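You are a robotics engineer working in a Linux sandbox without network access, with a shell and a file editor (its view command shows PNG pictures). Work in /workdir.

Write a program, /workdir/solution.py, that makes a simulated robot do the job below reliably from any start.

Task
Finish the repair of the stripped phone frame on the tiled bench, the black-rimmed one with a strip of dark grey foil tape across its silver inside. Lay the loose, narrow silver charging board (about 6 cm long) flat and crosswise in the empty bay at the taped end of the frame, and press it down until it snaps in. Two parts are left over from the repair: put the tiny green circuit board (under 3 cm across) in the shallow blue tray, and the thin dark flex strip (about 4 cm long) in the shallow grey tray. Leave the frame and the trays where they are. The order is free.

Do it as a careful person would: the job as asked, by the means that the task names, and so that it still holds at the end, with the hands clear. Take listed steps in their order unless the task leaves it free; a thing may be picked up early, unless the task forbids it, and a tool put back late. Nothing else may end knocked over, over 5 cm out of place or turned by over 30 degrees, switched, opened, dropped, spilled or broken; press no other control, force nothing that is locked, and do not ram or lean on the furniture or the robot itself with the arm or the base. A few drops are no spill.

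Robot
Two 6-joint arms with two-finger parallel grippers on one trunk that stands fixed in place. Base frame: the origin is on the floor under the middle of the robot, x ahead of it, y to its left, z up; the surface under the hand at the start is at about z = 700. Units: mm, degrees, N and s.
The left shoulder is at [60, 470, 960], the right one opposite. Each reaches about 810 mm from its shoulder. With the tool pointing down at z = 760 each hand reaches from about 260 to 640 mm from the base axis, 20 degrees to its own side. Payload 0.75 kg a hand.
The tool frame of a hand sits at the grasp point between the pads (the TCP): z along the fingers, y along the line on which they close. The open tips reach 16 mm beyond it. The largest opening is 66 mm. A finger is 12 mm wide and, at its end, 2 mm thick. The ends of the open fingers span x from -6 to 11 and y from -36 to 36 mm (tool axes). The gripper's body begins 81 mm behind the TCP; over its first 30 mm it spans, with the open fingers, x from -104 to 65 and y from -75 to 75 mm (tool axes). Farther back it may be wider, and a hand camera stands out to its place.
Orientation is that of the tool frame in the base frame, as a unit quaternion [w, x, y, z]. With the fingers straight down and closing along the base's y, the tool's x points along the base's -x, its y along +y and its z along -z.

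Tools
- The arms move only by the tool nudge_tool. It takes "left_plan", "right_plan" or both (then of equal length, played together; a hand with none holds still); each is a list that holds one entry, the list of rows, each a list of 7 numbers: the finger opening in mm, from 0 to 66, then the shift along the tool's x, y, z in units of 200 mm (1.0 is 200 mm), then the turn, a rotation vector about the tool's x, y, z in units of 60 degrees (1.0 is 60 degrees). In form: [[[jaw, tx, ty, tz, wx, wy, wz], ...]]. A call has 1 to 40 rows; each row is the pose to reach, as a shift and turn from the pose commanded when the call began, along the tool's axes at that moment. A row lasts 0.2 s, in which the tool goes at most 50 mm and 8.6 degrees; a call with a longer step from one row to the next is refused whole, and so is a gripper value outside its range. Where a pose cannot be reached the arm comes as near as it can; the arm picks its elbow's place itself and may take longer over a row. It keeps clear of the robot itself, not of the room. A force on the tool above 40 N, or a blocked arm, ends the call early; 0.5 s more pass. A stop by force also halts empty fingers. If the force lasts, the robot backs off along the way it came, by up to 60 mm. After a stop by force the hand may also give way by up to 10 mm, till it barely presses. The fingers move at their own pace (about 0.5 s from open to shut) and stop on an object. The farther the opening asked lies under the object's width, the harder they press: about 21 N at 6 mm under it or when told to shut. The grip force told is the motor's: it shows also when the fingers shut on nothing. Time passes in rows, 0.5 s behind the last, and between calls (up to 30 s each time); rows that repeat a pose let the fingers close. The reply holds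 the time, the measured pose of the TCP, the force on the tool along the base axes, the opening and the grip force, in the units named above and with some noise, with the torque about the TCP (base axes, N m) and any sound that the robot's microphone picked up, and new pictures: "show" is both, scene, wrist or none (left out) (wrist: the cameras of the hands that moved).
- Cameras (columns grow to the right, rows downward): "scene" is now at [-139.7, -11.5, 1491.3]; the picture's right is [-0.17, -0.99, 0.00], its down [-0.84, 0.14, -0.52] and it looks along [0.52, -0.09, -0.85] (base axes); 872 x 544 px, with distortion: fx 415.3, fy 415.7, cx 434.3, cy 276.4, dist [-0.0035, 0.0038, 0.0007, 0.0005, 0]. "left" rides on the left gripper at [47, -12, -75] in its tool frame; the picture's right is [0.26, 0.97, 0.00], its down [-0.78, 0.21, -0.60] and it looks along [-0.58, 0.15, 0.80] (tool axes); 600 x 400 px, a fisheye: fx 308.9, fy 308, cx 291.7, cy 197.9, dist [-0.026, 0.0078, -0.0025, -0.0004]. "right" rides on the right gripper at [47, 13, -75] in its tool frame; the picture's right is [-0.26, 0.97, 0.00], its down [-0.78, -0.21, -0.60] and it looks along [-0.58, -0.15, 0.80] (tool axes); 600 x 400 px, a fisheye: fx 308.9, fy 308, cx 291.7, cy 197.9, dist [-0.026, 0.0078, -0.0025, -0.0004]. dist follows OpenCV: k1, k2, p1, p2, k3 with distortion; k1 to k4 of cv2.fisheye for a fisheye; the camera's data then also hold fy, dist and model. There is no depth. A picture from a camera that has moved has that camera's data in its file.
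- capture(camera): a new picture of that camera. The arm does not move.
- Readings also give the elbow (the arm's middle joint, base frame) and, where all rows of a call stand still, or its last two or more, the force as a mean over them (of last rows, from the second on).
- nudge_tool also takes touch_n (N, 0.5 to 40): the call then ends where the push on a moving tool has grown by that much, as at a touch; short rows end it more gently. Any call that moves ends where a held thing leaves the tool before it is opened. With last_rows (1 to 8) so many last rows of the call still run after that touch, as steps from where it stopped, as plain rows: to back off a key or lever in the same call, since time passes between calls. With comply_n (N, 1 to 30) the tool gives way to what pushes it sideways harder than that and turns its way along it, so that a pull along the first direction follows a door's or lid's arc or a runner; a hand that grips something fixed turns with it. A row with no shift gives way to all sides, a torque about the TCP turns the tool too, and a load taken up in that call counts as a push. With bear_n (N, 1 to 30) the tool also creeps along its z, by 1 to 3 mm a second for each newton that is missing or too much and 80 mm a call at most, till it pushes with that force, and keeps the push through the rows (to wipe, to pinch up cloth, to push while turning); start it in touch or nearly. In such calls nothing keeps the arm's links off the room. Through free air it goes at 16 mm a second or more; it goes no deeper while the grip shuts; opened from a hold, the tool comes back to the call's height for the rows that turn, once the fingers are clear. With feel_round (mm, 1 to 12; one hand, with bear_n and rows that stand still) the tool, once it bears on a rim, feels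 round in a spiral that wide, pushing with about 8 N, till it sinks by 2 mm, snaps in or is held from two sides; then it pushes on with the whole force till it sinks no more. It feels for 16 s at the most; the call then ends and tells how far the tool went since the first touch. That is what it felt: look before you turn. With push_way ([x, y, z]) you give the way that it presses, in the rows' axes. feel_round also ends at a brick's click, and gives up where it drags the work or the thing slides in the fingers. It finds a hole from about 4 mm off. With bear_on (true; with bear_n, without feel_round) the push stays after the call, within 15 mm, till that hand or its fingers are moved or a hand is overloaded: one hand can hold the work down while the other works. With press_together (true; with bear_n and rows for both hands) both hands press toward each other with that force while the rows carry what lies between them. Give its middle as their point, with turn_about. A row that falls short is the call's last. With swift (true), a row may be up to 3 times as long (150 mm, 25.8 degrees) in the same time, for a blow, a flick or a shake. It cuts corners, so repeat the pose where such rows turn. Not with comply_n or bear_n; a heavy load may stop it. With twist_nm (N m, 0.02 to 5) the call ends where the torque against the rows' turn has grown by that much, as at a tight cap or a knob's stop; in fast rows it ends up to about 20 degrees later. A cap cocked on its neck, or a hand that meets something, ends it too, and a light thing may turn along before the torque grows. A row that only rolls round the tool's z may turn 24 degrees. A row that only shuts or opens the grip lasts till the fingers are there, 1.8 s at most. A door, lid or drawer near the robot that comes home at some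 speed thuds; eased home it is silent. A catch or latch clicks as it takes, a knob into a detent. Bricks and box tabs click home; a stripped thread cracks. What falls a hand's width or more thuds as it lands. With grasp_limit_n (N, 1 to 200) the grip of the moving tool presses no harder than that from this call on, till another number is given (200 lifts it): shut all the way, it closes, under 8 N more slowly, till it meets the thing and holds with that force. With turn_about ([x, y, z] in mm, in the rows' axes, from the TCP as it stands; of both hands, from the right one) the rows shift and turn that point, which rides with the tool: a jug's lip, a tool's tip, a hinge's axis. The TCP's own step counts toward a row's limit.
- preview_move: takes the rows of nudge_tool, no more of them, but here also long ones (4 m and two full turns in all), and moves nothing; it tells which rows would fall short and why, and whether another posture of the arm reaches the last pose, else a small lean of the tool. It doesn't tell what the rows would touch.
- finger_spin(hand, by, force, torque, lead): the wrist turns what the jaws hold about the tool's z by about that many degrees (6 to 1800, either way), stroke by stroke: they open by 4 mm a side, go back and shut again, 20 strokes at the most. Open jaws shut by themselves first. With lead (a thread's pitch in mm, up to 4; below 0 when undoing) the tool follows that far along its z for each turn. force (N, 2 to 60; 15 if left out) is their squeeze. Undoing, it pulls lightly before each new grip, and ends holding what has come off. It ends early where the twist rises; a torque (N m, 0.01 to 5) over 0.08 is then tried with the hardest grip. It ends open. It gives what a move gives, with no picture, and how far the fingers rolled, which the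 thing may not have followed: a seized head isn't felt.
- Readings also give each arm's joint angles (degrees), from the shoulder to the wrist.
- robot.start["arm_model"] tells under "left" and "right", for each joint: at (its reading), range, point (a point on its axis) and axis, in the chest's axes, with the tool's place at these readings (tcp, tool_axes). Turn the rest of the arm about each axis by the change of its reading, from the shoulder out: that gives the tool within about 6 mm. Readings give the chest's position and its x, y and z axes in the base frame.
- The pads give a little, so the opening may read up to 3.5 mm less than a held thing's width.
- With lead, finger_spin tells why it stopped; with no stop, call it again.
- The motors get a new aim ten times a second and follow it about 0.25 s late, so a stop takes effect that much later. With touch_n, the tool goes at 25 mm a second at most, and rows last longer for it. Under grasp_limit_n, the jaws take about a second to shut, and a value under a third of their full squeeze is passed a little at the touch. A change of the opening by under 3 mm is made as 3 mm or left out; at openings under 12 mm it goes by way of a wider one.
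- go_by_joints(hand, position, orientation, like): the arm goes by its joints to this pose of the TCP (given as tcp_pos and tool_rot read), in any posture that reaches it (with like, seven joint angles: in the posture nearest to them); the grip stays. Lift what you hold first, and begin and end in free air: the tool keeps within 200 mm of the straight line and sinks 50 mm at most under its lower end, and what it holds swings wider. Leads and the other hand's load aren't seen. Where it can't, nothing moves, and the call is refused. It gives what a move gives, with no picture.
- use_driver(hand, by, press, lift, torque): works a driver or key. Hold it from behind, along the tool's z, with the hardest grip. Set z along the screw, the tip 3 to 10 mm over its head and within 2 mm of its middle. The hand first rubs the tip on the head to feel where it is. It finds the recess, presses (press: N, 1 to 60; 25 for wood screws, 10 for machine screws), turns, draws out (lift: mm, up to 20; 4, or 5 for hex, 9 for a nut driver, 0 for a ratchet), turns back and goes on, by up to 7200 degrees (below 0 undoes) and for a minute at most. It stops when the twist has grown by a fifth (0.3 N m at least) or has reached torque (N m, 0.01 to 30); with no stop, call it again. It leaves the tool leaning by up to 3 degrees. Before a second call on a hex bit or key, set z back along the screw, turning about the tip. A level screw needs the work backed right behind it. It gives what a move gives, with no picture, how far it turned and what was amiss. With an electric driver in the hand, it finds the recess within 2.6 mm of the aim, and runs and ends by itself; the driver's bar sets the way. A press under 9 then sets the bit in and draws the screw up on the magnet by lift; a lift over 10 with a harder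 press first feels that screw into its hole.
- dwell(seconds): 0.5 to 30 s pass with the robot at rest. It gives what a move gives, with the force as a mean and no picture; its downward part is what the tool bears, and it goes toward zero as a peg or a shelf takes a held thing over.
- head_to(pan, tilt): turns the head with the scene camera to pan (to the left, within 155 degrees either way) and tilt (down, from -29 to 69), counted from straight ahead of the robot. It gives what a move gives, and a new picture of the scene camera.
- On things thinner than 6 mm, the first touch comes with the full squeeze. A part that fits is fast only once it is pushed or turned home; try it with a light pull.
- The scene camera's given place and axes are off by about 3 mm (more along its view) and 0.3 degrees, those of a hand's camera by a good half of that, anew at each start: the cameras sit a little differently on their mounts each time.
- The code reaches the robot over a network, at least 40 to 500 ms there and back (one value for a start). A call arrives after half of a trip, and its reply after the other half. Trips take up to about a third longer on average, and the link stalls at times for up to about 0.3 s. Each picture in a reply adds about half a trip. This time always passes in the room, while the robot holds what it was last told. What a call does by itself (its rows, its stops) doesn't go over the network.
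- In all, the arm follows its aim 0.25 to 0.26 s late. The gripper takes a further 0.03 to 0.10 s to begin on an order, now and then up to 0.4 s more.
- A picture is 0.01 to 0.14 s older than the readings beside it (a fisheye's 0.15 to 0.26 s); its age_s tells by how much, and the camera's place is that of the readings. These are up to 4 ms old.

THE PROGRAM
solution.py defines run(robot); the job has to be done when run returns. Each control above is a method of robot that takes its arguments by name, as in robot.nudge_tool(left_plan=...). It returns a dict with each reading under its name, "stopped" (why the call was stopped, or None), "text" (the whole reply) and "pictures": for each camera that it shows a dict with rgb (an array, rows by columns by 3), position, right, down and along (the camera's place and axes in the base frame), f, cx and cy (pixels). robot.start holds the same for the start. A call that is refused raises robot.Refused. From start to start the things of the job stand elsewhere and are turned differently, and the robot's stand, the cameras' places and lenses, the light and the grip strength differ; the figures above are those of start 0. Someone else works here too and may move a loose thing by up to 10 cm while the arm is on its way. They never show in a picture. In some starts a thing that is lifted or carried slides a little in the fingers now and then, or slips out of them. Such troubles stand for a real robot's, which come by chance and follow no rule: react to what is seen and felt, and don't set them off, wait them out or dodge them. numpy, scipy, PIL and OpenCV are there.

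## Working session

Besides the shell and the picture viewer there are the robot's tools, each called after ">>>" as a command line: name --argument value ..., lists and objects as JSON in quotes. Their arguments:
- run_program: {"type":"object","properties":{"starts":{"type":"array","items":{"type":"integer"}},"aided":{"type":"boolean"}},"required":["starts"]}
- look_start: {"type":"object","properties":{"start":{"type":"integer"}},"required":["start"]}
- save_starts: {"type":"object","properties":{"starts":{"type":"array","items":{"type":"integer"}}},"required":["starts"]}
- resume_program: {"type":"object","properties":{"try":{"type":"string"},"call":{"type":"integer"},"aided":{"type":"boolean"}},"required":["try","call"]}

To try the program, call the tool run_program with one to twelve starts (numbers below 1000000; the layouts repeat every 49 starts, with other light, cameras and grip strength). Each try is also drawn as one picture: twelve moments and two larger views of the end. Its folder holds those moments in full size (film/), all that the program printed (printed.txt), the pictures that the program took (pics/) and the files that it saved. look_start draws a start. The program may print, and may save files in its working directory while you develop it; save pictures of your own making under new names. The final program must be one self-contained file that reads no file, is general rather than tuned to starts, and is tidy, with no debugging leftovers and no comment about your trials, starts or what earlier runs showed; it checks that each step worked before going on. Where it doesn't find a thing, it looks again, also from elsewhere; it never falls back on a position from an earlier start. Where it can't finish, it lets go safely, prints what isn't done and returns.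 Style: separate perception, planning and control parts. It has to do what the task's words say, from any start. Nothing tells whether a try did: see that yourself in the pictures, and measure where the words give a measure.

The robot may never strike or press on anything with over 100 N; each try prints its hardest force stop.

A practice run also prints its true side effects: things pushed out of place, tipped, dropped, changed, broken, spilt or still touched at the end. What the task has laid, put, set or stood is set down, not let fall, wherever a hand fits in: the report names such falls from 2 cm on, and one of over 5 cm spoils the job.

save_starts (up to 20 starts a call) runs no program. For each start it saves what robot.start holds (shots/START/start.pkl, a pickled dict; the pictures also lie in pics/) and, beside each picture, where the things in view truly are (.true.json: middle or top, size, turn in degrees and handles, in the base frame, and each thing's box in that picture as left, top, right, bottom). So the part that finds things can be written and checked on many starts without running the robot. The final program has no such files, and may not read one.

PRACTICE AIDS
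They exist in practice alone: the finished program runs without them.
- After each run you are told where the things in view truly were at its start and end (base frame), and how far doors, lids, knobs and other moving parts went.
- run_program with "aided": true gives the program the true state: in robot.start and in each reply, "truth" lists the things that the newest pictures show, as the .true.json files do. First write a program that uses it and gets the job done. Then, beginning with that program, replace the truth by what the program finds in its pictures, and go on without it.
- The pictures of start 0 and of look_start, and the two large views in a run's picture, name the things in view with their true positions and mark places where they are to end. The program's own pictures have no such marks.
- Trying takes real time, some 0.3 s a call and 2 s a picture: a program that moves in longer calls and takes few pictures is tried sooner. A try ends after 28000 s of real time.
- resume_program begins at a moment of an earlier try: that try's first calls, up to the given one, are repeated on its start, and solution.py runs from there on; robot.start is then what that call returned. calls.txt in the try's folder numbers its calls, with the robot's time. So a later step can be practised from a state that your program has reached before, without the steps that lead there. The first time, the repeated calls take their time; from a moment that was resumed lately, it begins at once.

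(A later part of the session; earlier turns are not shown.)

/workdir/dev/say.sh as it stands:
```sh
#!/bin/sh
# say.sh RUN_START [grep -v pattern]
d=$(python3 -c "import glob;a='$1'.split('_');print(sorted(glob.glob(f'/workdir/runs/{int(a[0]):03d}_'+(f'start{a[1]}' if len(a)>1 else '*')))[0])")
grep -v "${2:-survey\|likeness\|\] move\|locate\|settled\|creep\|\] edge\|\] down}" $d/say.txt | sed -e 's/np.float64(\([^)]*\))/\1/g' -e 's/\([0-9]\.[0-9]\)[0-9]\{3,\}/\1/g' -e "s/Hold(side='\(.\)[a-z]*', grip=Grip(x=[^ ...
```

>>> run_program --starts '[0,3,4]' --aided true

```text
start 0: the program ran to its end; ended at 186 s after 57 calls; force stops 0; side effects: none; picture: runs/030_start0/film.png
truly, at the start (base frame, mm): stripped phone frame middle [500.0, 3.0, 703.0], turned -2.0 degrees; small circuit board middle [363.0, 246.0, 701.0], turned -124.0 degrees; board tray top [494.0, 214.0, 702.0], turned -76.0 degrees; black flex strip middle [433.0, -221.0, 701.0], turned 90.0 degrees; scrap tray top [589.0, -258.0, 702.0], turned 62.0 degrees; charging board middle [470.0, 80.0, 702.0], turned -90.0 degrees; blue board tray middle [494.0, 214.0, 712.0], turned -76.0 degrees; foil tape tail middle [463.0, 24.0, 702.0], turned to 0.2 degrees (shut 0.0, open 100.0); foil tape tail middle [462.0, 8.0, 702.0], turned to -0.2 degrees (shut 0.0, open 100.0); foil tape strip middle [461.0, -11.0, 702.0], turned -2.0 degrees; grey scrap tray middle [589.0, -258.0, 712.0], turned 62.0 degrees; empty red can middle [666.0, 404.0, 768.0], turned -132.0 degrees
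truly, at the end (base frame, mm): stripped phone frame middle [500.0, 1.0, 703.0], turned -1.0 degrees; small circuit board middle [363.0, 246.0, 701.0], turned -124.0 degrees; board tray top [494.0, 214.0, 702.0], turned -76.0 degrees; black flex strip middle [433.0, -221.0, 701.0], turned 90.0 degrees; scrap tray top [589.0, -258.0, 702.0], turned 62.0 degrees; blue board tray middle [494.0, 214.0, 712.0], turned -76.0 degrees; grey scrap tray middle [589.0, -258.0, 712.0], turned 62.0 degrees; far board catch middle [438.0, 33.0, 703.0], slid to -0.0 (shut 0.0, open 1.0); empty red can middle [666.0, 404.0, 768.0], turned -132.0 degrees; foil tape tail middle [463.0, 21.0, 702.0], turned to 0.2 degrees (shut 0.0, open 100.0); charging board middle [440.0, -1.0, 706.0], turned -2.0 degrees; foil tape strip middle [462.0, -15.0, 702.0], turned -1.0 degrees; foil tape tail middle [462.0, 5.0, 702.0], turned to -0.2 degrees (shut 0.0, open 100.0)
truly, parts that move: foil tape tail turns from 0 (shut) to 100 (open) degrees: 0.2 at the start, 0.2 to 0.2 on the way, 0.2 at the end; foil tape tail turns from 0 (shut) to 100 (open) degrees: -0.2 at the start, -0.2 to -0.2 on the way, -0.2 at the end; far board catch slides from 0 (shut) to 1 (open) mm: -0 at the start, -0 to -0 on the way, -0 at the end; near board catch slides from 0 (shut) to 1 (open) mm: -0 at the start, -0 to -0 on the way, -0 at the end; foil tape tail turns from 0 (shut) to 100 (open) degrees: -0.2 at the start, -0.2 to -0.2 on the way, -0.2 at the end; foil tape tail turns from 0 (shut) to 100 (open) degrees: 0.2 at the start, 0.2 to 0.2 on the way, 0.2 at the end; foil tape tail turns from 0 (shut) to 100 (open) degrees: -0.2 at the start, -0.2 to -0.2 on the way, -0.2 at the end; foil tape tail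 turns from 0 (shut) to 100 (open) degrees: -0.2 at the start, -0.2 to -0.2 on the way, -0.2 at the end
the charging board is not where it was

start 3: the program ran to its end; ended at 227 s after 81 calls; force stops 0; side effects: none; picture: runs/030_start3/film.png
truly, at the start (base frame, mm): stripped phone frame middle [425.0, 24.0, 703.0], turned -17.0 degrees; small circuit board middle [371.0, 284.0, 701.0], turned -152.0 degrees; board tray top [500.0, 270.0, 702.0], turned -90.0 degrees; black flex strip middle [280.0, -149.0, 701.0], turned 126.0 degrees; scrap tray top [412.0, -234.0, 702.0], turned 3.0 degrees; charging board middle [370.0, 180.0, 702.0], turned -90.0 degrees; blue board tray middle [500.0, 270.0, 712.0], turned -90.0 degrees; foil tape tail middle [394.0, 54.0, 702.0], turned to 0.2 degrees (shut 0.0, open 100.0); foil tape tail middle [390.0, 39.0, 702.0], turned to -0.2 degrees (shut 0.0, open 100.0); near board catch middle [356.0, 12.0, 703.0], slid to -0.0 (shut 0.0, open 1.0); foil tape strip middle [384.0, 20.0, 702.0], turned -17.0 degrees; empty red can middle [566.0, 504.0, 768.0], turned -132.0 degrees; grey scrap tray middle [412.0, -234.0, 712.0], turned 3.0 degrees; white backlight panel middle [667.0, 376.0, 713.0], turned -128.0 degrees; small ivory phone shell middle [679.0, 351.0, 709.0], turned -95.0 degrees; black phone back cover middle [709.0, 317.0, 702.0], turned -52.0 degrees
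truly, at the end (base frame, mm): stripped phone frame middle [421.0, 24.0, 703.0], turned -17.0 degrees; small circuit board middle [371.0, 284.0, 701.0], turned -152.0 degrees; board tray top [500.0, 270.0, 702.0], turned -90.0 degrees; black flex strip middle [280.0, -149.0, 701.0], turned 126.0 degrees; scrap tray top [412.0, -234.0, 702.0], turned 3.0 degrees; grey scrap tray middle [412.0, -234.0, 712.0], turned 3.0 degrees; blue board tray middle [500.0, 270.0, 712.0], turned -90.0 degrees; far board catch middle [371.0, 73.0, 703.0], slid to -0.0 (shut 0.0, open 1.0); foil tape tail middle [390.0, 54.0, 702.0], turned to 0.2 degrees (shut 0.0, open 100.0); charging board middle [361.0, 42.0, 704.0], turned -18.0 degrees; foil tape tail middle [386.0, 39.0, 702.0], turned to -0.2 degrees (shut 0.0, open 100.0); empty red can middle [566.0, 504.0, 768.0], turned -132.0 degrees; foil tape strip middle [380.0, 20.0, 702.0], turned -17.0 degrees; narrow charger lead tip middle [593.0, -393.0, 703.0], turned 179.0 degrees; gold phone back cover middle [809.0, -168.0, 961.0], turned -147.0 degrees
truly, parts that move: foil tape tail turns from 0 (shut) to 100 (open) degrees: 0.2 at the start, 0.2 to 0.2 on the way, 0.2 at the end; foil tape tail turns from 0 (shut) to 100 (open) degrees: -0.2 at the start, -0.2 to -0.2 on the way, -0.2 at the end; near board catch slides from 0 (shut) to 1 (open) mm: -0 at the start, -0 to -0 on the way, -0 at the end; far board catch slides from 0 (shut) to 1 (open) mm: -0 at the start, -0 to 0.9 on the way, -0 at the end; foil tape tail turns from 0 (shut) to 100 (open) degrees: -0.2 at the start, -0.2 to -0.2 on the way, -0.2 at the end; foil tape tail turns from 0 (shut) to 100 (open) degrees: 0.2 at the start, 0.2 to 0.2 on the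 way, 0.2 at the end; foil tape tail turns from 0 (shut) to 100 (open) degrees: -0.2 at the start, -0.2 to -0.2 on the way, -0.2 at the end; foil tape tail turns from 0 (shut) to 100 (open) degrees: 0.2 at the start, 0.2 to 0.2 on the way, 0.2 at the end
None

start 4: the program ran to its end; ended at 239 s after 111 calls; force stops 0; side effects: none; picture: runs/030_start4/film.png
truly, at the start (base frame, mm): stripped phone frame middle [446.0, 4.0, 703.0], turned -97.0 degrees; small circuit board middle [446.0, 303.0, 701.0], turned 100.0 degrees; board tray top [541.0, 210.0, 702.0], turned 91.0 degrees; black flex strip middle [407.0, -140.0, 701.0], turned -104.0 degrees; scrap tray top [534.0, -223.0, 702.0], turned -12.0 degrees; blue board tray middle [541.0, 210.0, 712.0], turned 91.0 degrees; charging board middle [420.0, 130.0, 702.0], turned -90.0 degrees; foil tape strip middle [435.0, 44.0, 702.0], turned -97.0 degrees; foil tape tail middle [455.0, 41.0, 702.0], turned to -0.2 degrees (shut 0.0, open 100.0); foil tape tail middle [471.0, 39.0, 702.0], turned to 0.2 degrees (shut 0.0, open 100.0); empty red can middle [616.0, 454.0, 768.0], turned -132.0 degrees; grey scrap tray middle [534.0, -223.0, 712.0], turned -12.0 degrees; white backlight panel middle [717.0, 326.0, 713.0], turned -128.0 degrees; small ivory phone shell middle [729.0, 301.0, 709.0], turned -95.0 degrees; half-peeled display middle [742.0, 354.0, 712.0], turned -122.0 degrees; white tablet back cover middle [731.0, 372.0, 707.0], turned -89.0 degrees
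truly, at the end (base frame, mm): stripped phone frame middle [442.0, 9.0, 703.0], turned -96.0 degrees; small circuit board middle [446.0, 303.0, 701.0], turned 100.0 degrees; board tray top [541.0, 210.0, 702.0], turned 91.0 degrees; black flex strip middle [407.0, -140.0, 701.0], turned -104.0 degrees; scrap tray top [534.0, -223.0, 702.0], turned -12.0 degrees; grey scrap tray middle [534.0, -223.0, 712.0], turned -12.0 degrees; blue board tray middle [541.0, 210.0, 712.0], turned 91.0 degrees; charging board middle [449.0, 71.0, 704.0], turned -96.0 degrees; far board catch middle [481.0, 67.0, 703.0], slid to -0.0 (shut 0.0, open 1.0); foil tape strip middle [430.0, 48.0, 702.0], turned -96.0 degrees; foil tape tail middle [450.0, 46.0, 702.0], turned to -0.2 degrees (shut 0.0, open 100.0); empty red can middle [616.0, 454.0, 768.0], turned -132.0 degrees; foil tape tail middle [466.0, 44.0, 702.0], turned to 0.2 degrees (shut 0.0, open 100.0)
truly, parts that move: foil tape tail turns from 0 (shut) to 100 (open) degrees: -0.2 at the start, -0.2 to -0.2 on the way, -0.2 at the end; foil tape tail turns from 0 (shut) to 100 (open) degrees: 0.2 at the start, 0.2 to 0.2 on the way, 0.2 at the end; near board catch slides from 0 (shut) to 1 (open) mm: -0 at the start, -0 to 0.4 on the way, -0 at the end; far board catch slides from 0 (shut) to 1 (open) mm: -0 at the start, -0 to 0.1 on the way, -0 at the end; foil tape tail turns from 0 (shut) to 100 (open) degrees: -0.2 at the start, -0.2 to -0.2 on the way, -0.2 at the end; foil tape tail turns from 0 (shut) to 100 (open) degrees: 0.2 at the start, 0.2 to 0.2 on the way, 0.2 at the end; foil tape tail turns from 0 (shut) to 100 (open) degrees: -0.2 at the start, -0.2 to -0.2 on the way, -0.2 at the end; foil tape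 tail turns from 0 (shut) to 100 (open) degrees: 0.2 at the start, 0.2 to 0.2 on the way, 0.2 at the end
None
```

```bash
cd /workdir; for s in 0 3 4; do echo == $s; dev/say.sh 30_$s | grep -v 'saw\|grip \|track' | cut -c1-160; done
```

```text
== 0
[6] PLAN 10.43 False l g90.0 w8.2, flip=0.0, lean=-10) charging board(426.5,5.9,90.0)
[25] over bay [ 0.13 0.16 -0. ] 0.14 [ 7.49 0.06 -27.25 -0.48 -0. 4.12] T -7.5 -0.4 z[727.0, 735.0] yaw-5.0 tilt4 [('near', -0.0), ('far ', -0.0)]
[27] over bay [ 0.17 0.13 -0. ] 0.23 [ -1.2 0.88 -16.81 -0.25 -0.15 -0.14] T 1.5 -1.1 z[716.0, 724.0] yaw0.0 tilt4 []
[29] over bay [ 0.21 0.15 -0. ] 0.33 [-0.37 1.79 -6.46 -0.25 -0.01 0.08] T 0.5 -2.2 z[706.0, 713.0] yaw-1.0 tilt4 [('far ', -0.0)]
[38] over bay [ 0.25 0.22 -0. ] 0.38 [ 0.19 -3.55 -4.73 -0.07 0.01 2.23] T 0.5 1.9 z[704.0, 713.0] yaw-2.0 tilt6 [('near', -0.0)]
[39] STOPPED stopped in row 4 (left hand): the held thing left the tool; the commanded pose is now the measured one
[40] TROUBLE Trouble('the left arm was stopped: stopped in row 4 (left hand): the held thing left the tool; the commanded pose is now the measured one')
[53] found charging board(513.5,105.8,21.0) err(73.5,106.8,-67)
[53] PLAN 18.12 False l g90.0 w8.2, flip=0.0, lean=-15) charging board(426.5,2.9,90.0)
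[56] TROUBLE Lost('the charging board is not where it was')
== 3
[6] PLAN 2.29 False l g90.0 w8.2, flip=0.0, lean=-5) charging board(365.8,37.9,434.2)
[21] over bay [ 0.18 0.13 -0. ] 0.07 [ 0.04 3.16 -22.99 -0.72 -0.9 -3.23] T 1.7 -2.9 z[723.0, 728.0] yaw3.0 tilt1 []
[23] over bay [ 0.11 0.04 -0. ] -0.08 [ -2.05 -0.28 -12.7 -0.19 -0.12 0.04] T 1.8 0.3 z[713.0, 717.0] yaw0.0 tilt0 []
[25] over bay [-0.01 -0.07 -0. ] -0.25 [-0.53 0.86 -7.31 0.09 0.03 0.1 ] T 1.1 -1.0 z[708.0, 712.0] yaw0.0 tilt1 [('far ', -0.0)]
[34] over bay [-0.01 -0.1 -0. ] -0.26 [-1.45 2.4 -6.19 0.34 0.01 0.02] T 2.4 -1.7 z[707.0, 711.0] yaw0.0 tilt1 [('far ', -0.0)]
[37] over bay [ 0.22 0.12 -0. ] 0.09 [-0.39 0.12 -5.22 0.04 -0.12 -0.99] T 0.5 -0.2 z[705.0, 710.0] yaw1.0 tilt1 [('far ', -0.0)]
[42] over bay [ 0.15 -0. -0. ] 0.17 [-0.04 -0.05 -6. -0.1 -0.08 0.2 ] T -0.4 -0.5 z[706.0, 711.0] yaw0.0 tilt1 [('far ', -0.0)]
[43] laid [-1.19 0.49 -3.63 0.05 0.13 0.2 ] [-5.34 7.78 2.95] T -0.1 -0.3 z[704.0, 708.0] yaw-1.0 tilt1 [('far ', 0.4)]
[44] press 10.0 [-5.29 7.87 10.16] 705.53 T -0.4 0.6 z[702.0, 709.0] yaw-1.0 tilt6 [('far ', 0.9)]
[45] SOUND ['heard: snap']
[45] press 17.0 [-1.63 3.23 18.84] 703.43 T 0.5 -0.2 z[701.0, 706.0] yaw0.0 tilt3 [('far ', 0.2)]
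[46] pressed [ 0.56 -0.87 -0.2 -0.22 -0.06 0.31] [-2.4 3.5 2.4] T 0.2 0.8 z[701.0, 706.0] yaw0.0 tilt3 [('far ', 0.2)]
[50] inspect [0.33 0.15 0.19] -0.33 T -0.1 -0.3 z[702.0, 706.0] yaw-1.0 tilt0 [('far ', -0.0), ('near', -0.0)]
[58] on end l g90.0 w0.0, flip=0.0, lean=-5) -26.0 26.0 0.11 0.25 [-1.48 1.83 4.04] T -0.4 0.6 z[702.0, 706.0] yaw-1.0 tilt0 [('near', -0.0), ('far ', -0.0)]
[59] press 10.0 [ 3.52 -6.42 11.8 ] 703.32 T -0.4 0.6 z[702.0, 706.0] yaw-1.0 tilt0 [('near', -0.0), ('far ', -0.0)]
[60] press 17.0 [ 4.73 -7.31 22.12] 703.33 T -0.4 0.6 z[702.0, 706.0] yaw-1.0 tilt0 [('near', -0.0), ('far ', -0.0)]
[61] press 21.7 [-0.57 1.48 27.3 ] 703.33 T -0.4 0.6 z[702.0, 706.0] yaw-1.0 tilt0 [('near', -0.0), ('far ', -0.0)]
[62] pressed end 0.14 [0.19 0.69] [ 3.4 -6.1 4.4] T -0.4 0.6 z[702.0, 706.0] yaw-1.0 tilt0 [('near', -0.0), ('far ', -0.0)]
[74] on end l g90.0 w0.0, flip=0.0, lean=-5) 49.0 0.0 -0.42 0.06 [ 2.27 -3.25 3.95] T -0.1 -0.3 z[702.0, 706.0] yaw-1.0 tilt0 [('far ', -0.0)]
[75] press 10.0 [ 2.96 -4.38 11.02] 703.67 T -0.1 -0.3 z[702.0, 706.0] yaw-1.0 tilt0 [('far ', -0.0)]
[76] press 17.0 [ 6.74 -8.78 20.65] 703.67 T -0.1 -0.3 z[702.0, 706.0] yaw-1.0 tilt0 [('far ', -0.0)]
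[77] press 22.88 [ 2.92 -3.19 29.33] 703.78 T -0.1 -0.3 z[702.0, 706.0] yaw-1.0 tilt0 [('far ', -0.0)]
[78] pressed end 0.09 [-0.73 1.94] [-1.6 2.5 -0.9] T -0.1 -0.3 z[702.0, 706.0] yaw-1.0 tilt0 [('far ', -0.0)]
== 4
[6] PLAN 3.33 False l g90.0 w8.2, flip=0.0, lean=-10) charging board(453.6,64.8,351.1)
[24] over bay [ 0.26 1.44 -0. ] 0.05 [ 0.32 0.12 -22.2 -1.55 0.05 2.45] T -0.0 0.4 z[723.0, 727.0] yaw-3.0 tilt0 []
[26] over bay [ 0.28 1.43 -0. ] 0.09 [ 2.01 -0.18 -11.02 -0.42 -0.26 -0.07] T 0.2 -1.6 z[711.0, 716.0] yaw0.0 tilt1 [('far ', -0.0)]
[28] over bay [ 0.28 1.34 -0. ] 0.28 [ -0.24 2.19 -10.05 0.28 0.09 -0.17] T 2.0 0.6 z[710.0, 715.0] yaw0.0 tilt2 []
[37] over bay [ 0.23 1.37 -0. ] 0.22 [ 0.39 -0.36 -4.76 -0.26 -0.38 0.37] T 0.1 -0.6 z[705.0, 710.0] yaw-1.0 tilt2 [('far ', -0.0)]
[46] over bay [ 0.13 1.41 -0. ] 0.04 [-1.09 1.12 -5.77 0.05 0.08 0.69] T 1.0 0.5 z[706.0, 711.0] yaw-1.0 tilt2 []
[51] over bay [ 0.16 1.39 -0. ] 0.03 [-0.66 0.33 -6.68 -0.3 -0.3 -0.01] T -0.0 0.4 z[707.0, 712.0] yaw0.0 tilt2 []
[60] over bay [ 0.1 1.39 -0. ] -0.0 [-1.48 2.43 -6.41 0.03 -0.01 0.68] T 3.0 1.8 z[707.0, 712.0] yaw-1.0 tilt2 [('near', -0.0)]
[69] over bay [ 0.28 1.37 -0. ] 0.26 [-1.56 0.84 -4.75 -0.24 0.05 -0.03] T 1.0 1.6 z[705.0, 711.0] yaw0.0 tilt3 [('near', -0.0)]
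[72] laid [-0.85 0.48 -3.37 -0.09 0.05 0.05] [-0.29 0.08 4.18] T 1.1 0.6 z[703.0, 710.0] yaw0.0 tilt4 [('near', -0.0)]
[73] press 10.0 [-7.29 5.76 10.88] 705.91 T 0.1 0.5 z[701.0, 710.0] yaw0.0 tilt6 [('near', 0.1)]
[74] press 17.0 [ 1.26 -1.2 19.42] 704.8 T 0.1 0.5 z[701.0, 710.0] yaw0.0 tilt5 [('near', -0.0)]
[75] SOUND ['heard: snap']
[75] press 20.66 [ 8.23 -7.16 22.81] 702.38 T 0.1 0.5 z[701.0, 706.0] yaw0.0 tilt4 [('near', 0.0)]
[76] pressed [ 0.14 -0.93 1.08 -0.51 -0.14 0.39] [-6.8 5.9 2.1] T -0.9 0.4 z[701.0, 706.0] yaw0.0 tilt4 [('near', 0.0)]
[80] inspect [0.32 0.12 0.29] 0.43 T -0.8 -0.6 z[702.0, 706.0] yaw0.0 tilt0 [('far ', -0.0), ('near', -0.0)]
[90] on end l g90.0 w0.0, flip=0.0, lean=-5) -49.0 0.0 0.28 0.26 [-7.91 8.39 3.97] T 0.1 0.5 z[702.0, 706.0] yaw0.0 tilt0 [('near', -0.0)]
[91] press 10.0 [-6.06 5.73 10.16] 702.85 T 0.1 0.5 z[702.0, 706.0] yaw0.0 tilt0 [('near', -0.0)]
[92] press 17.0 [ 7.03 -6.35 19.33] 702.34 T 0.1 0.5 z[701.0, 706.0] yaw0.0 tilt1 [('near', -0.0)]
[93] press 23.94 [-0.31 0.24 28.21] 702.25 T 0.1 0.5 z[701.0, 706.0] yaw0.0 tilt1 [('near', -0.0)]
[94] pressed end -0.25 [-0.56 0.16] [ 8. -8.2 2.7] T 0.1 0.5 z[702.0, 706.0] yaw0.0 tilt0 [('near', -0.0)]
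[105] on end l g90.0 w0.0, flip=0.0, lean=-10) 0.0 26.0 -0.24 0.45 [-5.71 4.77 3.17] T 0.1 0.5 z[702.0, 706.0] yaw0.0 tilt0 [('far ', -0.0)]
[106] press 10.0 [-14.03 11.59 11.58] 703.55 T 0.1 0.5 z[701.0, 706.0] yaw0.0 tilt0 [('far ', -0.0)]
[107] press 17.0 [-0.75 0.39 21.03] 703.06 T 0.1 0.5 z[701.0, 706.0] yaw0.0 tilt1 [('far ', -0.0)]
[108] press 22.58 [ 16.2 -13.49 27.25] 702.97 T 0.1 0.5 z[701.0, 706.0] yaw0.0 tilt1 [('far ', -0.0)]
[109] pressed end -0.27 [-1.73 1.67] [ 4.5 -2.4 2.9] T 0.1 0.5 z[701.0, 706.0] yaw0.0 tilt0 [('far ', -0.0)]
```

```bash
cd /workdir && wc -l src/*.py && cat build.sh && cat src/a_head.py src/b_shapes.py
```

```text
   57 src/a_head.py
  174 src/b_shapes.py
  412 src/c_percept.py
  110 src/d_kin.py
  401 src/e_plan.py
  170 src/f_control.py
  447 src/g_job.py
 1771 total
#!/bin/sh
cd /workdir; cat src/[a-g]_*.py dev/dbg.py $1 > solution.py; python3 -m py_compile solution.py
"""Finish the phone repair: snap the charging board into the frame and sort the two left-over parts.

Units are mm, degrees and N. Places are in the base frame, with the bench as a level plane.
The file has five parts: geometry, shapes, perception, planning and control; the job comes last.
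"""
from copy import copy
from dataclasses import dataclass, replace
from itertools import product

import cv2
import numpy as np
from scipy.ndimage import correlate1d, map_coordinates
from scipy.spatial.transform import Rotation

BENCH_Z = 700.0
TIP = np.array([3.8, 0.0, 16.0])   # middle between the fingers' ends, in the tool frame
TIP_HALF = 4.9                     # half the length of a finger's end along the tool's x
UP = np.array([0.0, 0.0, 1.0])


# ------------------------------------------------------------------ geometry

def turn(vector):
    """Rotation matrix of a rotation vector in degrees."""
    return cv2.Rodrigues(np.radians(np.asarray(vector, float)))[0]


def turn_vector(rot):
    return Rotation.from_matrix(rot).as_rotvec(degrees=True)


def yawed(angle):
    return turn([0.0, 0.0, angle])


def yaw_of(rot):
    return np.degrees(np.arctan2(rot[1, 0], rot[0, 0]))


def heading(angle):
    return yawed(angle)[:, 0]


def wrap(angle, period=360.0):
    return (angle + period / 2) % period - period / 2


def hand_rotation(yaw, lean=0.0):
    """Fingers down, closing across the heading yaw; lean tips them forward along that heading."""
    return yawed(yaw) @ turn([0.0, -lean, 0.0]) @ np.diag([-1.0, 1.0, -1.0])


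def tip_drop(lean):
    """How far the lowest corner of a leaning finger lies under the middle of its end."""
    return TIP_HALF * abs(np.sin(np.radians(lean)))


# ------------------------------------------------------------------ shapes

class Shape:
    """What a thing looks like from above, in its own frame.

    paint lists polygons with their colours as shares of the bench's colour, the outline first.
    edges lists straight edges as (start, end, foot, top), each with the darker side on its left:
    an upright wall that shows its foot to a camera on its bright side and its top to any other.
    """

    def __init__(self, name, height, paint, edges=(), spacing=1.0, period=360.0, thing=None):
        self.name, self.height, self.paint, self.period = name, height, paint, period
        self.thing = thing or self   # the thing the right way up, if this is another side of it
        self.outline = np.array(paint[0][0], float)
        self.radius = np.linalg.norm(self.outline, axis=1).max()
        rows = []
        for start, end, foot, top in edges:
            start, end = np.array(start, float), np.array(end, float)
            length = np.linalg.norm(end - start)
            count = max(1, round(length / spacing))
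            for part in (np.arange(count) + 0.8) / (count + 0.6):
                rows.append([*(start + part * (end - start)), *((end - start) / length), foot, top])
        rows = np.array(rows).reshape(-1, 6)
        self.spots, self.ways, self.foot, self.top = rows[:, :2], rows[:, 2:4], rows[:, 4], rows[:, 5]

    def corners(self):
        return np.array([(x, y, z) for x, y in self.outline for z in (0.0, self.height)])

    def drawing(self, yaw, step, half, ground):
        """The thing turned by yaw on a plain ground, and the cells that it covers."""
        size = 2 * half + 1
        colours, cover = np.full((4 * size, 4 * size, 3), ground, np.float32), np.zeros((4 * size, 4 * size), np.float32)
        for corners, colour in self.paint:
            cells = 4 * (np.array(corners) @ yawed(yaw)[:2, :2].T / step + half) + 1.5
            cv2.fillPoly(colours, [np.round(16 * cells).astype(np.int32)], colour, shift=4)
            cv2.fillPoly(cover, [np.round(16 * cells).astype(np.int32)], 1.0, shift=4)
        return [cv2.resize(image, (size, size), interpolation=cv2.INTER_AREA) for image in (colours, cover)]

    def edges(self, eye):
        """Points on the edges as an eye in the thing's frame sees them, and their directions."""
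        to_eye = eye[:2] - self.spots
        outside = to_eye[:, 0] * self.ways[:, 1] - to_eye[:, 1] * self.ways[:, 0] > 0
        points = np.column_stack([self.spots, np.where(outside, self.foot, self.top)])
        return points, np.column_stack([self.ways, np.zeros(len(points))])


def ring(corners, foot, top):
    """The edges of a dark polygon whose corners run anticlockwise."""
    return [(a, b, foot, top) for a, b in zip(corners, corners[1:] + corners[:1])]


def box(x0, x1, y0, y1):
    return [(x0, y0), (x1, y0), (x1, y1), (x0, y1)]


def disc(x, y, radius):
    return [(x + radius * np.cos(angle), y + radius * np.sin(angle)) for angle in np.arange(6) * np.pi / 3]


def rounded(half_x, half_y, cut):
    x, y = half_x - cut, half_y - cut
    return [(-x, -half_y), (x, -half_y), (half_x, -y), (half_x, y), (x, half_y), (-x, half_y), (-half_x, y), (-half_x, -y)]


def mirrored(corners):
    return [(x, -y) for x, y in corners[::-1]]


def notched(inset):
    """The charging board's outline, drawn so far inside its edge."""
    corners = rounded(31.1 - inset, 8.05 - inset, 1.8)
    notch = [(11.5 - inset, inset - 8.05), (11.5 - inset, inset - 2.6), (20 + inset, inset - 2.6), (20 + inset, inset - 8.05)]
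    return corners[:1] + notch + corners[1:]


BENCH, DARK = (1.0, 1.0, 1.0), (0.33, 0.34, 0.38)
STRIP_OUTLINE = [(-21.56, -3.16), (18.26, -3.0), (20.15, 2.36), (-17.64, 3.2)]
STRIP_PAD = [(-18.4, -0.1), (-13.7, 1.9), (-12.6, -1.1), (-17.2, -3.0)]
STRIP_EDGES, STRIP_BACK_EDGES = ring(STRIP_OUTLINE, 0.0, 1.3), ring(mirrored(STRIP_OUTLINE), 0.0, 1.3)
GREEN_LABEL = box(-6.6, -3.0, 2.6, 5.5)[::-1]
GREEN_OUTLINE = [(-14.61, 1.89), (-14.42, -4.93), (-8.87, -4.36), (-7.63, -9.61), (1.27, -12.67),
                 (12.34, -12.76), (12.34, 4.94), (8.93, 10.2), (-10.28, 9.47)]
BOARD_HOLES = [disc(-25.0, 3.0, 1.1), disc(24.9, 3.05, 1.1), disc(25.8, -3.4, 1.1)]
BOARD_EDGES = [((-28, -8.1), (11.6, -8.1)), ((11.6, -8.1), (11.6, -2.8)), ((11.6, -2.8), (20.2, -2.8)),
               ((20.2, -2.8), (20.2, -8.1)), ((20.2, -8.1), (28, -8.1)), ((31.05, -5.5), (31.05, 5.5)),
               ((28, 8.1), (6, 8.1)), ((-6, 8.1), (-28, 8.1)), ((-31.05, 5.5), (-31.05, -5.5))]
PLATE_EDGES = [((10.3, -7.3), (-27, -7.3)), ((10.7, -2.5), (10.7, -6.5)), ((20.2, -2), (11.6, -2)), ((27.5, -7.25), (22, -7.25)),
               ((30, 4.5), (30, -4.5)), ((14, 7.2), (27.5, 7.2)), ((-27, 7.2), (-6, 7.2)), ((-30.2, -4.5), (-30.2, 4.5))]
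HOLE_EDGES = [edge for hole in BOARD_HOLES for edge in ring(hole, 2.5, 2.5)]
TAPE = box(-47.0, -29.0, -28.0, 28.0)
RIM_EDGES = [((-68, -36.2), (68, -36.2)), ((75.2, -28), (75.2, 28)), ((68, 36.2), (-52, 36.2)), ((-75.2, -5), (-75.2, -28))]

STRIP = Shape("flex strip", 1.3, [(STRIP_OUTLINE, DARK), (STRIP_PAD, (1.0, 0.85, 0.5))],
              STRIP_EDGES + STRIP_EDGES[1::2] + ring(STRIP_PAD, 1.1, 1.1)[:2])
STRIP_BACK = Shape(STRIP.name, 1.3, [(mirrored(STRIP_OUTLINE), DARK)], STRIP_BACK_EDGES + STRIP_BACK_EDGES[1::2], thing=STRIP)
STRIP_ON_EDGE = Shape(STRIP.name, 5.8, [(box(-20, 20, -1.5, 1.5), DARK)], ring(box(-19.3, 19.3, -0.5, 0.5), 0.0, 5.8),
                      period=180.0, thing=STRIP)
GREEN = Shape("green board", 1.2,
              [(GREEN_OUTLINE, (0.4, 0.55, 0.35)), (box(-6.5, 0, -6.5, -1), DARK), (box(2, 9.5, -10, -2), DARK),
               (GREEN_LABEL, BENCH)], ring(GREEN_OUTLINE, 0.0, 1.2) + ring(GREEN_LABEL, 1.1, 1.1))
GREEN_BACK = Shape(GREEN.name, 1.2, [(mirrored(GREEN_OUTLINE), (0.4, 0.55, 0.35))], ring(mirrored(GREEN_OUTLINE), 0.0, 1.2), thing=GREEN)
BOARD = Shape("charging board", 4.0,
              [(notched(0), (0.42, 0.45, 0.48)), (notched(0.9), (0.78, 0.83, 0.92)),
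               (box(-22.5, -10, -3.7, 6.5), (1.0, 1.05, 1.15)), (box(-4.3, 4, 0.7, 7.7), (1.0, 1.05, 1.15)),
               (box(6, 12.7, 5, 8), DARK)] + [(hole, DARK) for hole in BOARD_HOLES],
              [(a, b, 0.0, 1.25) for a, b in BOARD_EDGES] + HOLE_EDGES, 1.2)
BOARD_FACE = Shape("charging board's face", 4.0, BOARD.paint, [(a, b, 1.1, 1.1) for a, b in PLATE_EDGES] + 2 * HOLE_EDGES, 1.2)
FRAME = Shape("phone frame", 4.6,
              [(rounded(75.2, 36.2, 4), DARK), (rounded(72.5, 33.5, 3), (0.95, 1.05, 1.1)),
               (box(-75.2, -52, -2, 36.2), (1.0, 1.05, 1.1)), (TAPE, DARK), (box(28, 72, -33, 33), (0.7, 0.77, 0.8))],
              ring(TAPE, 1.45, 1.45) * 2 + [(a, b, 0.0, 4.6) for a, b in RIM_EDGES], 4.0)
BLUE_TRAY = Shape("blue tray", 24.0, [(rounded(97, 67, 6), (0.15, 0.35, 0.65)), (rounded(86, 56, 4), (0.3, 0.65, 1.25))],
                  period=180.0)
GREY_TRAY = Shape("grey tray", 24.0, [(rounded(97, 67, 6), (0.5, 0.55, 0.62)), (rounded(86, 56, 4), (0.95, 1.05, 1.3))],
                  period=180.0)
CAN = Shape("can, with a margin", 144.0, [(rounded(42, 42, 18), (0.8, 0.2, 0.2))])
STAND = Shape("robot's stand, with a margin", 142.0, [(box(-500, 184, -900, 900), DARK)])
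LOOKS = {STRIP: (STRIP, STRIP_BACK, STRIP_ON_EDGE), GREEN: (GREEN, GREEN_BACK)}


class Fingers:
    """The outline of both fingertips at one opening, in the tool frame."""

    def __init__(self, gap):
        self.gap = gap

    def edges(self, eye):
        points, ways = [], []
        for side in (1, -1):
            y = self.gap / 2
            lines = [((8.7, y, 16), (-1.1, y, 16)), ((11.7, y + 8.4, 1), (8.7, y + 2.1, 16))]
            if abs(side * y - eye[1]) > 8:
                lines.append(((-1.1, y, 16), (-6.3, y + 1.4, 1)))
            for start, end in np.array(lines) * [1, side, 1]:
                points.append(start + np.linspace(0.12, 0.88, 10)[:, None] * (end - start))
                ways.append(np.tile(side * (end - start) / np.linalg.norm(end - start), (10, 1)))
        return np.vstack(points), np.vstack(ways)

    def solids(self):
        """Corners of convex bodies that cover the fingers."""
        y = self.gap / 2
        blade = [(8.7, y, 16), (-1.1, y, 16), (8.7, y + 2.1, 16), (-1.1, y + 2.1, 16),
                 (19, y + 23, -34), (19, y + 2, -34), (-18.5, y + 4, -34), (-18.5, y + 23, -34)]
        root = [(x, y + out, z) for x in (-30, 21) for out in (2, 33) for z in (-36, -70)]
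        return [np.array(body, float) * [1, side, 1] for body in (blade, root) for side in (1, -1)]


@dataclass
class Place:
    """Where a thing lies: its origin, its heading and the height of its underside."""
    shape: Shape
    x: float
    y: float
    yaw: float
    z: float = BENCH_Z

    @property
    def origin(self):
        return np.array([self.x, self.y, self.z])

    def point(self, x=0.0, y=0.0, z=0.0):
        return self.origin + yawed(self.yaw) @ [x, y, z]

    def local(self, points):
        return (np.asarray(points, float) - self.origin) @ yawed(self.yaw)

    def clearance(self, points):
        """Level distance from points to the thing's bounding box; negative inside it."""
        low, high = self.shape.outline.min(0), self.shape.outline.max(0)
        local = self.local(points)[..., :2]
        over = np.maximum(low - local, local - high)
        return np.linalg.norm(np.maximum(over, 0), axis=-1) + np.minimum(over.max(-1), 0)
```

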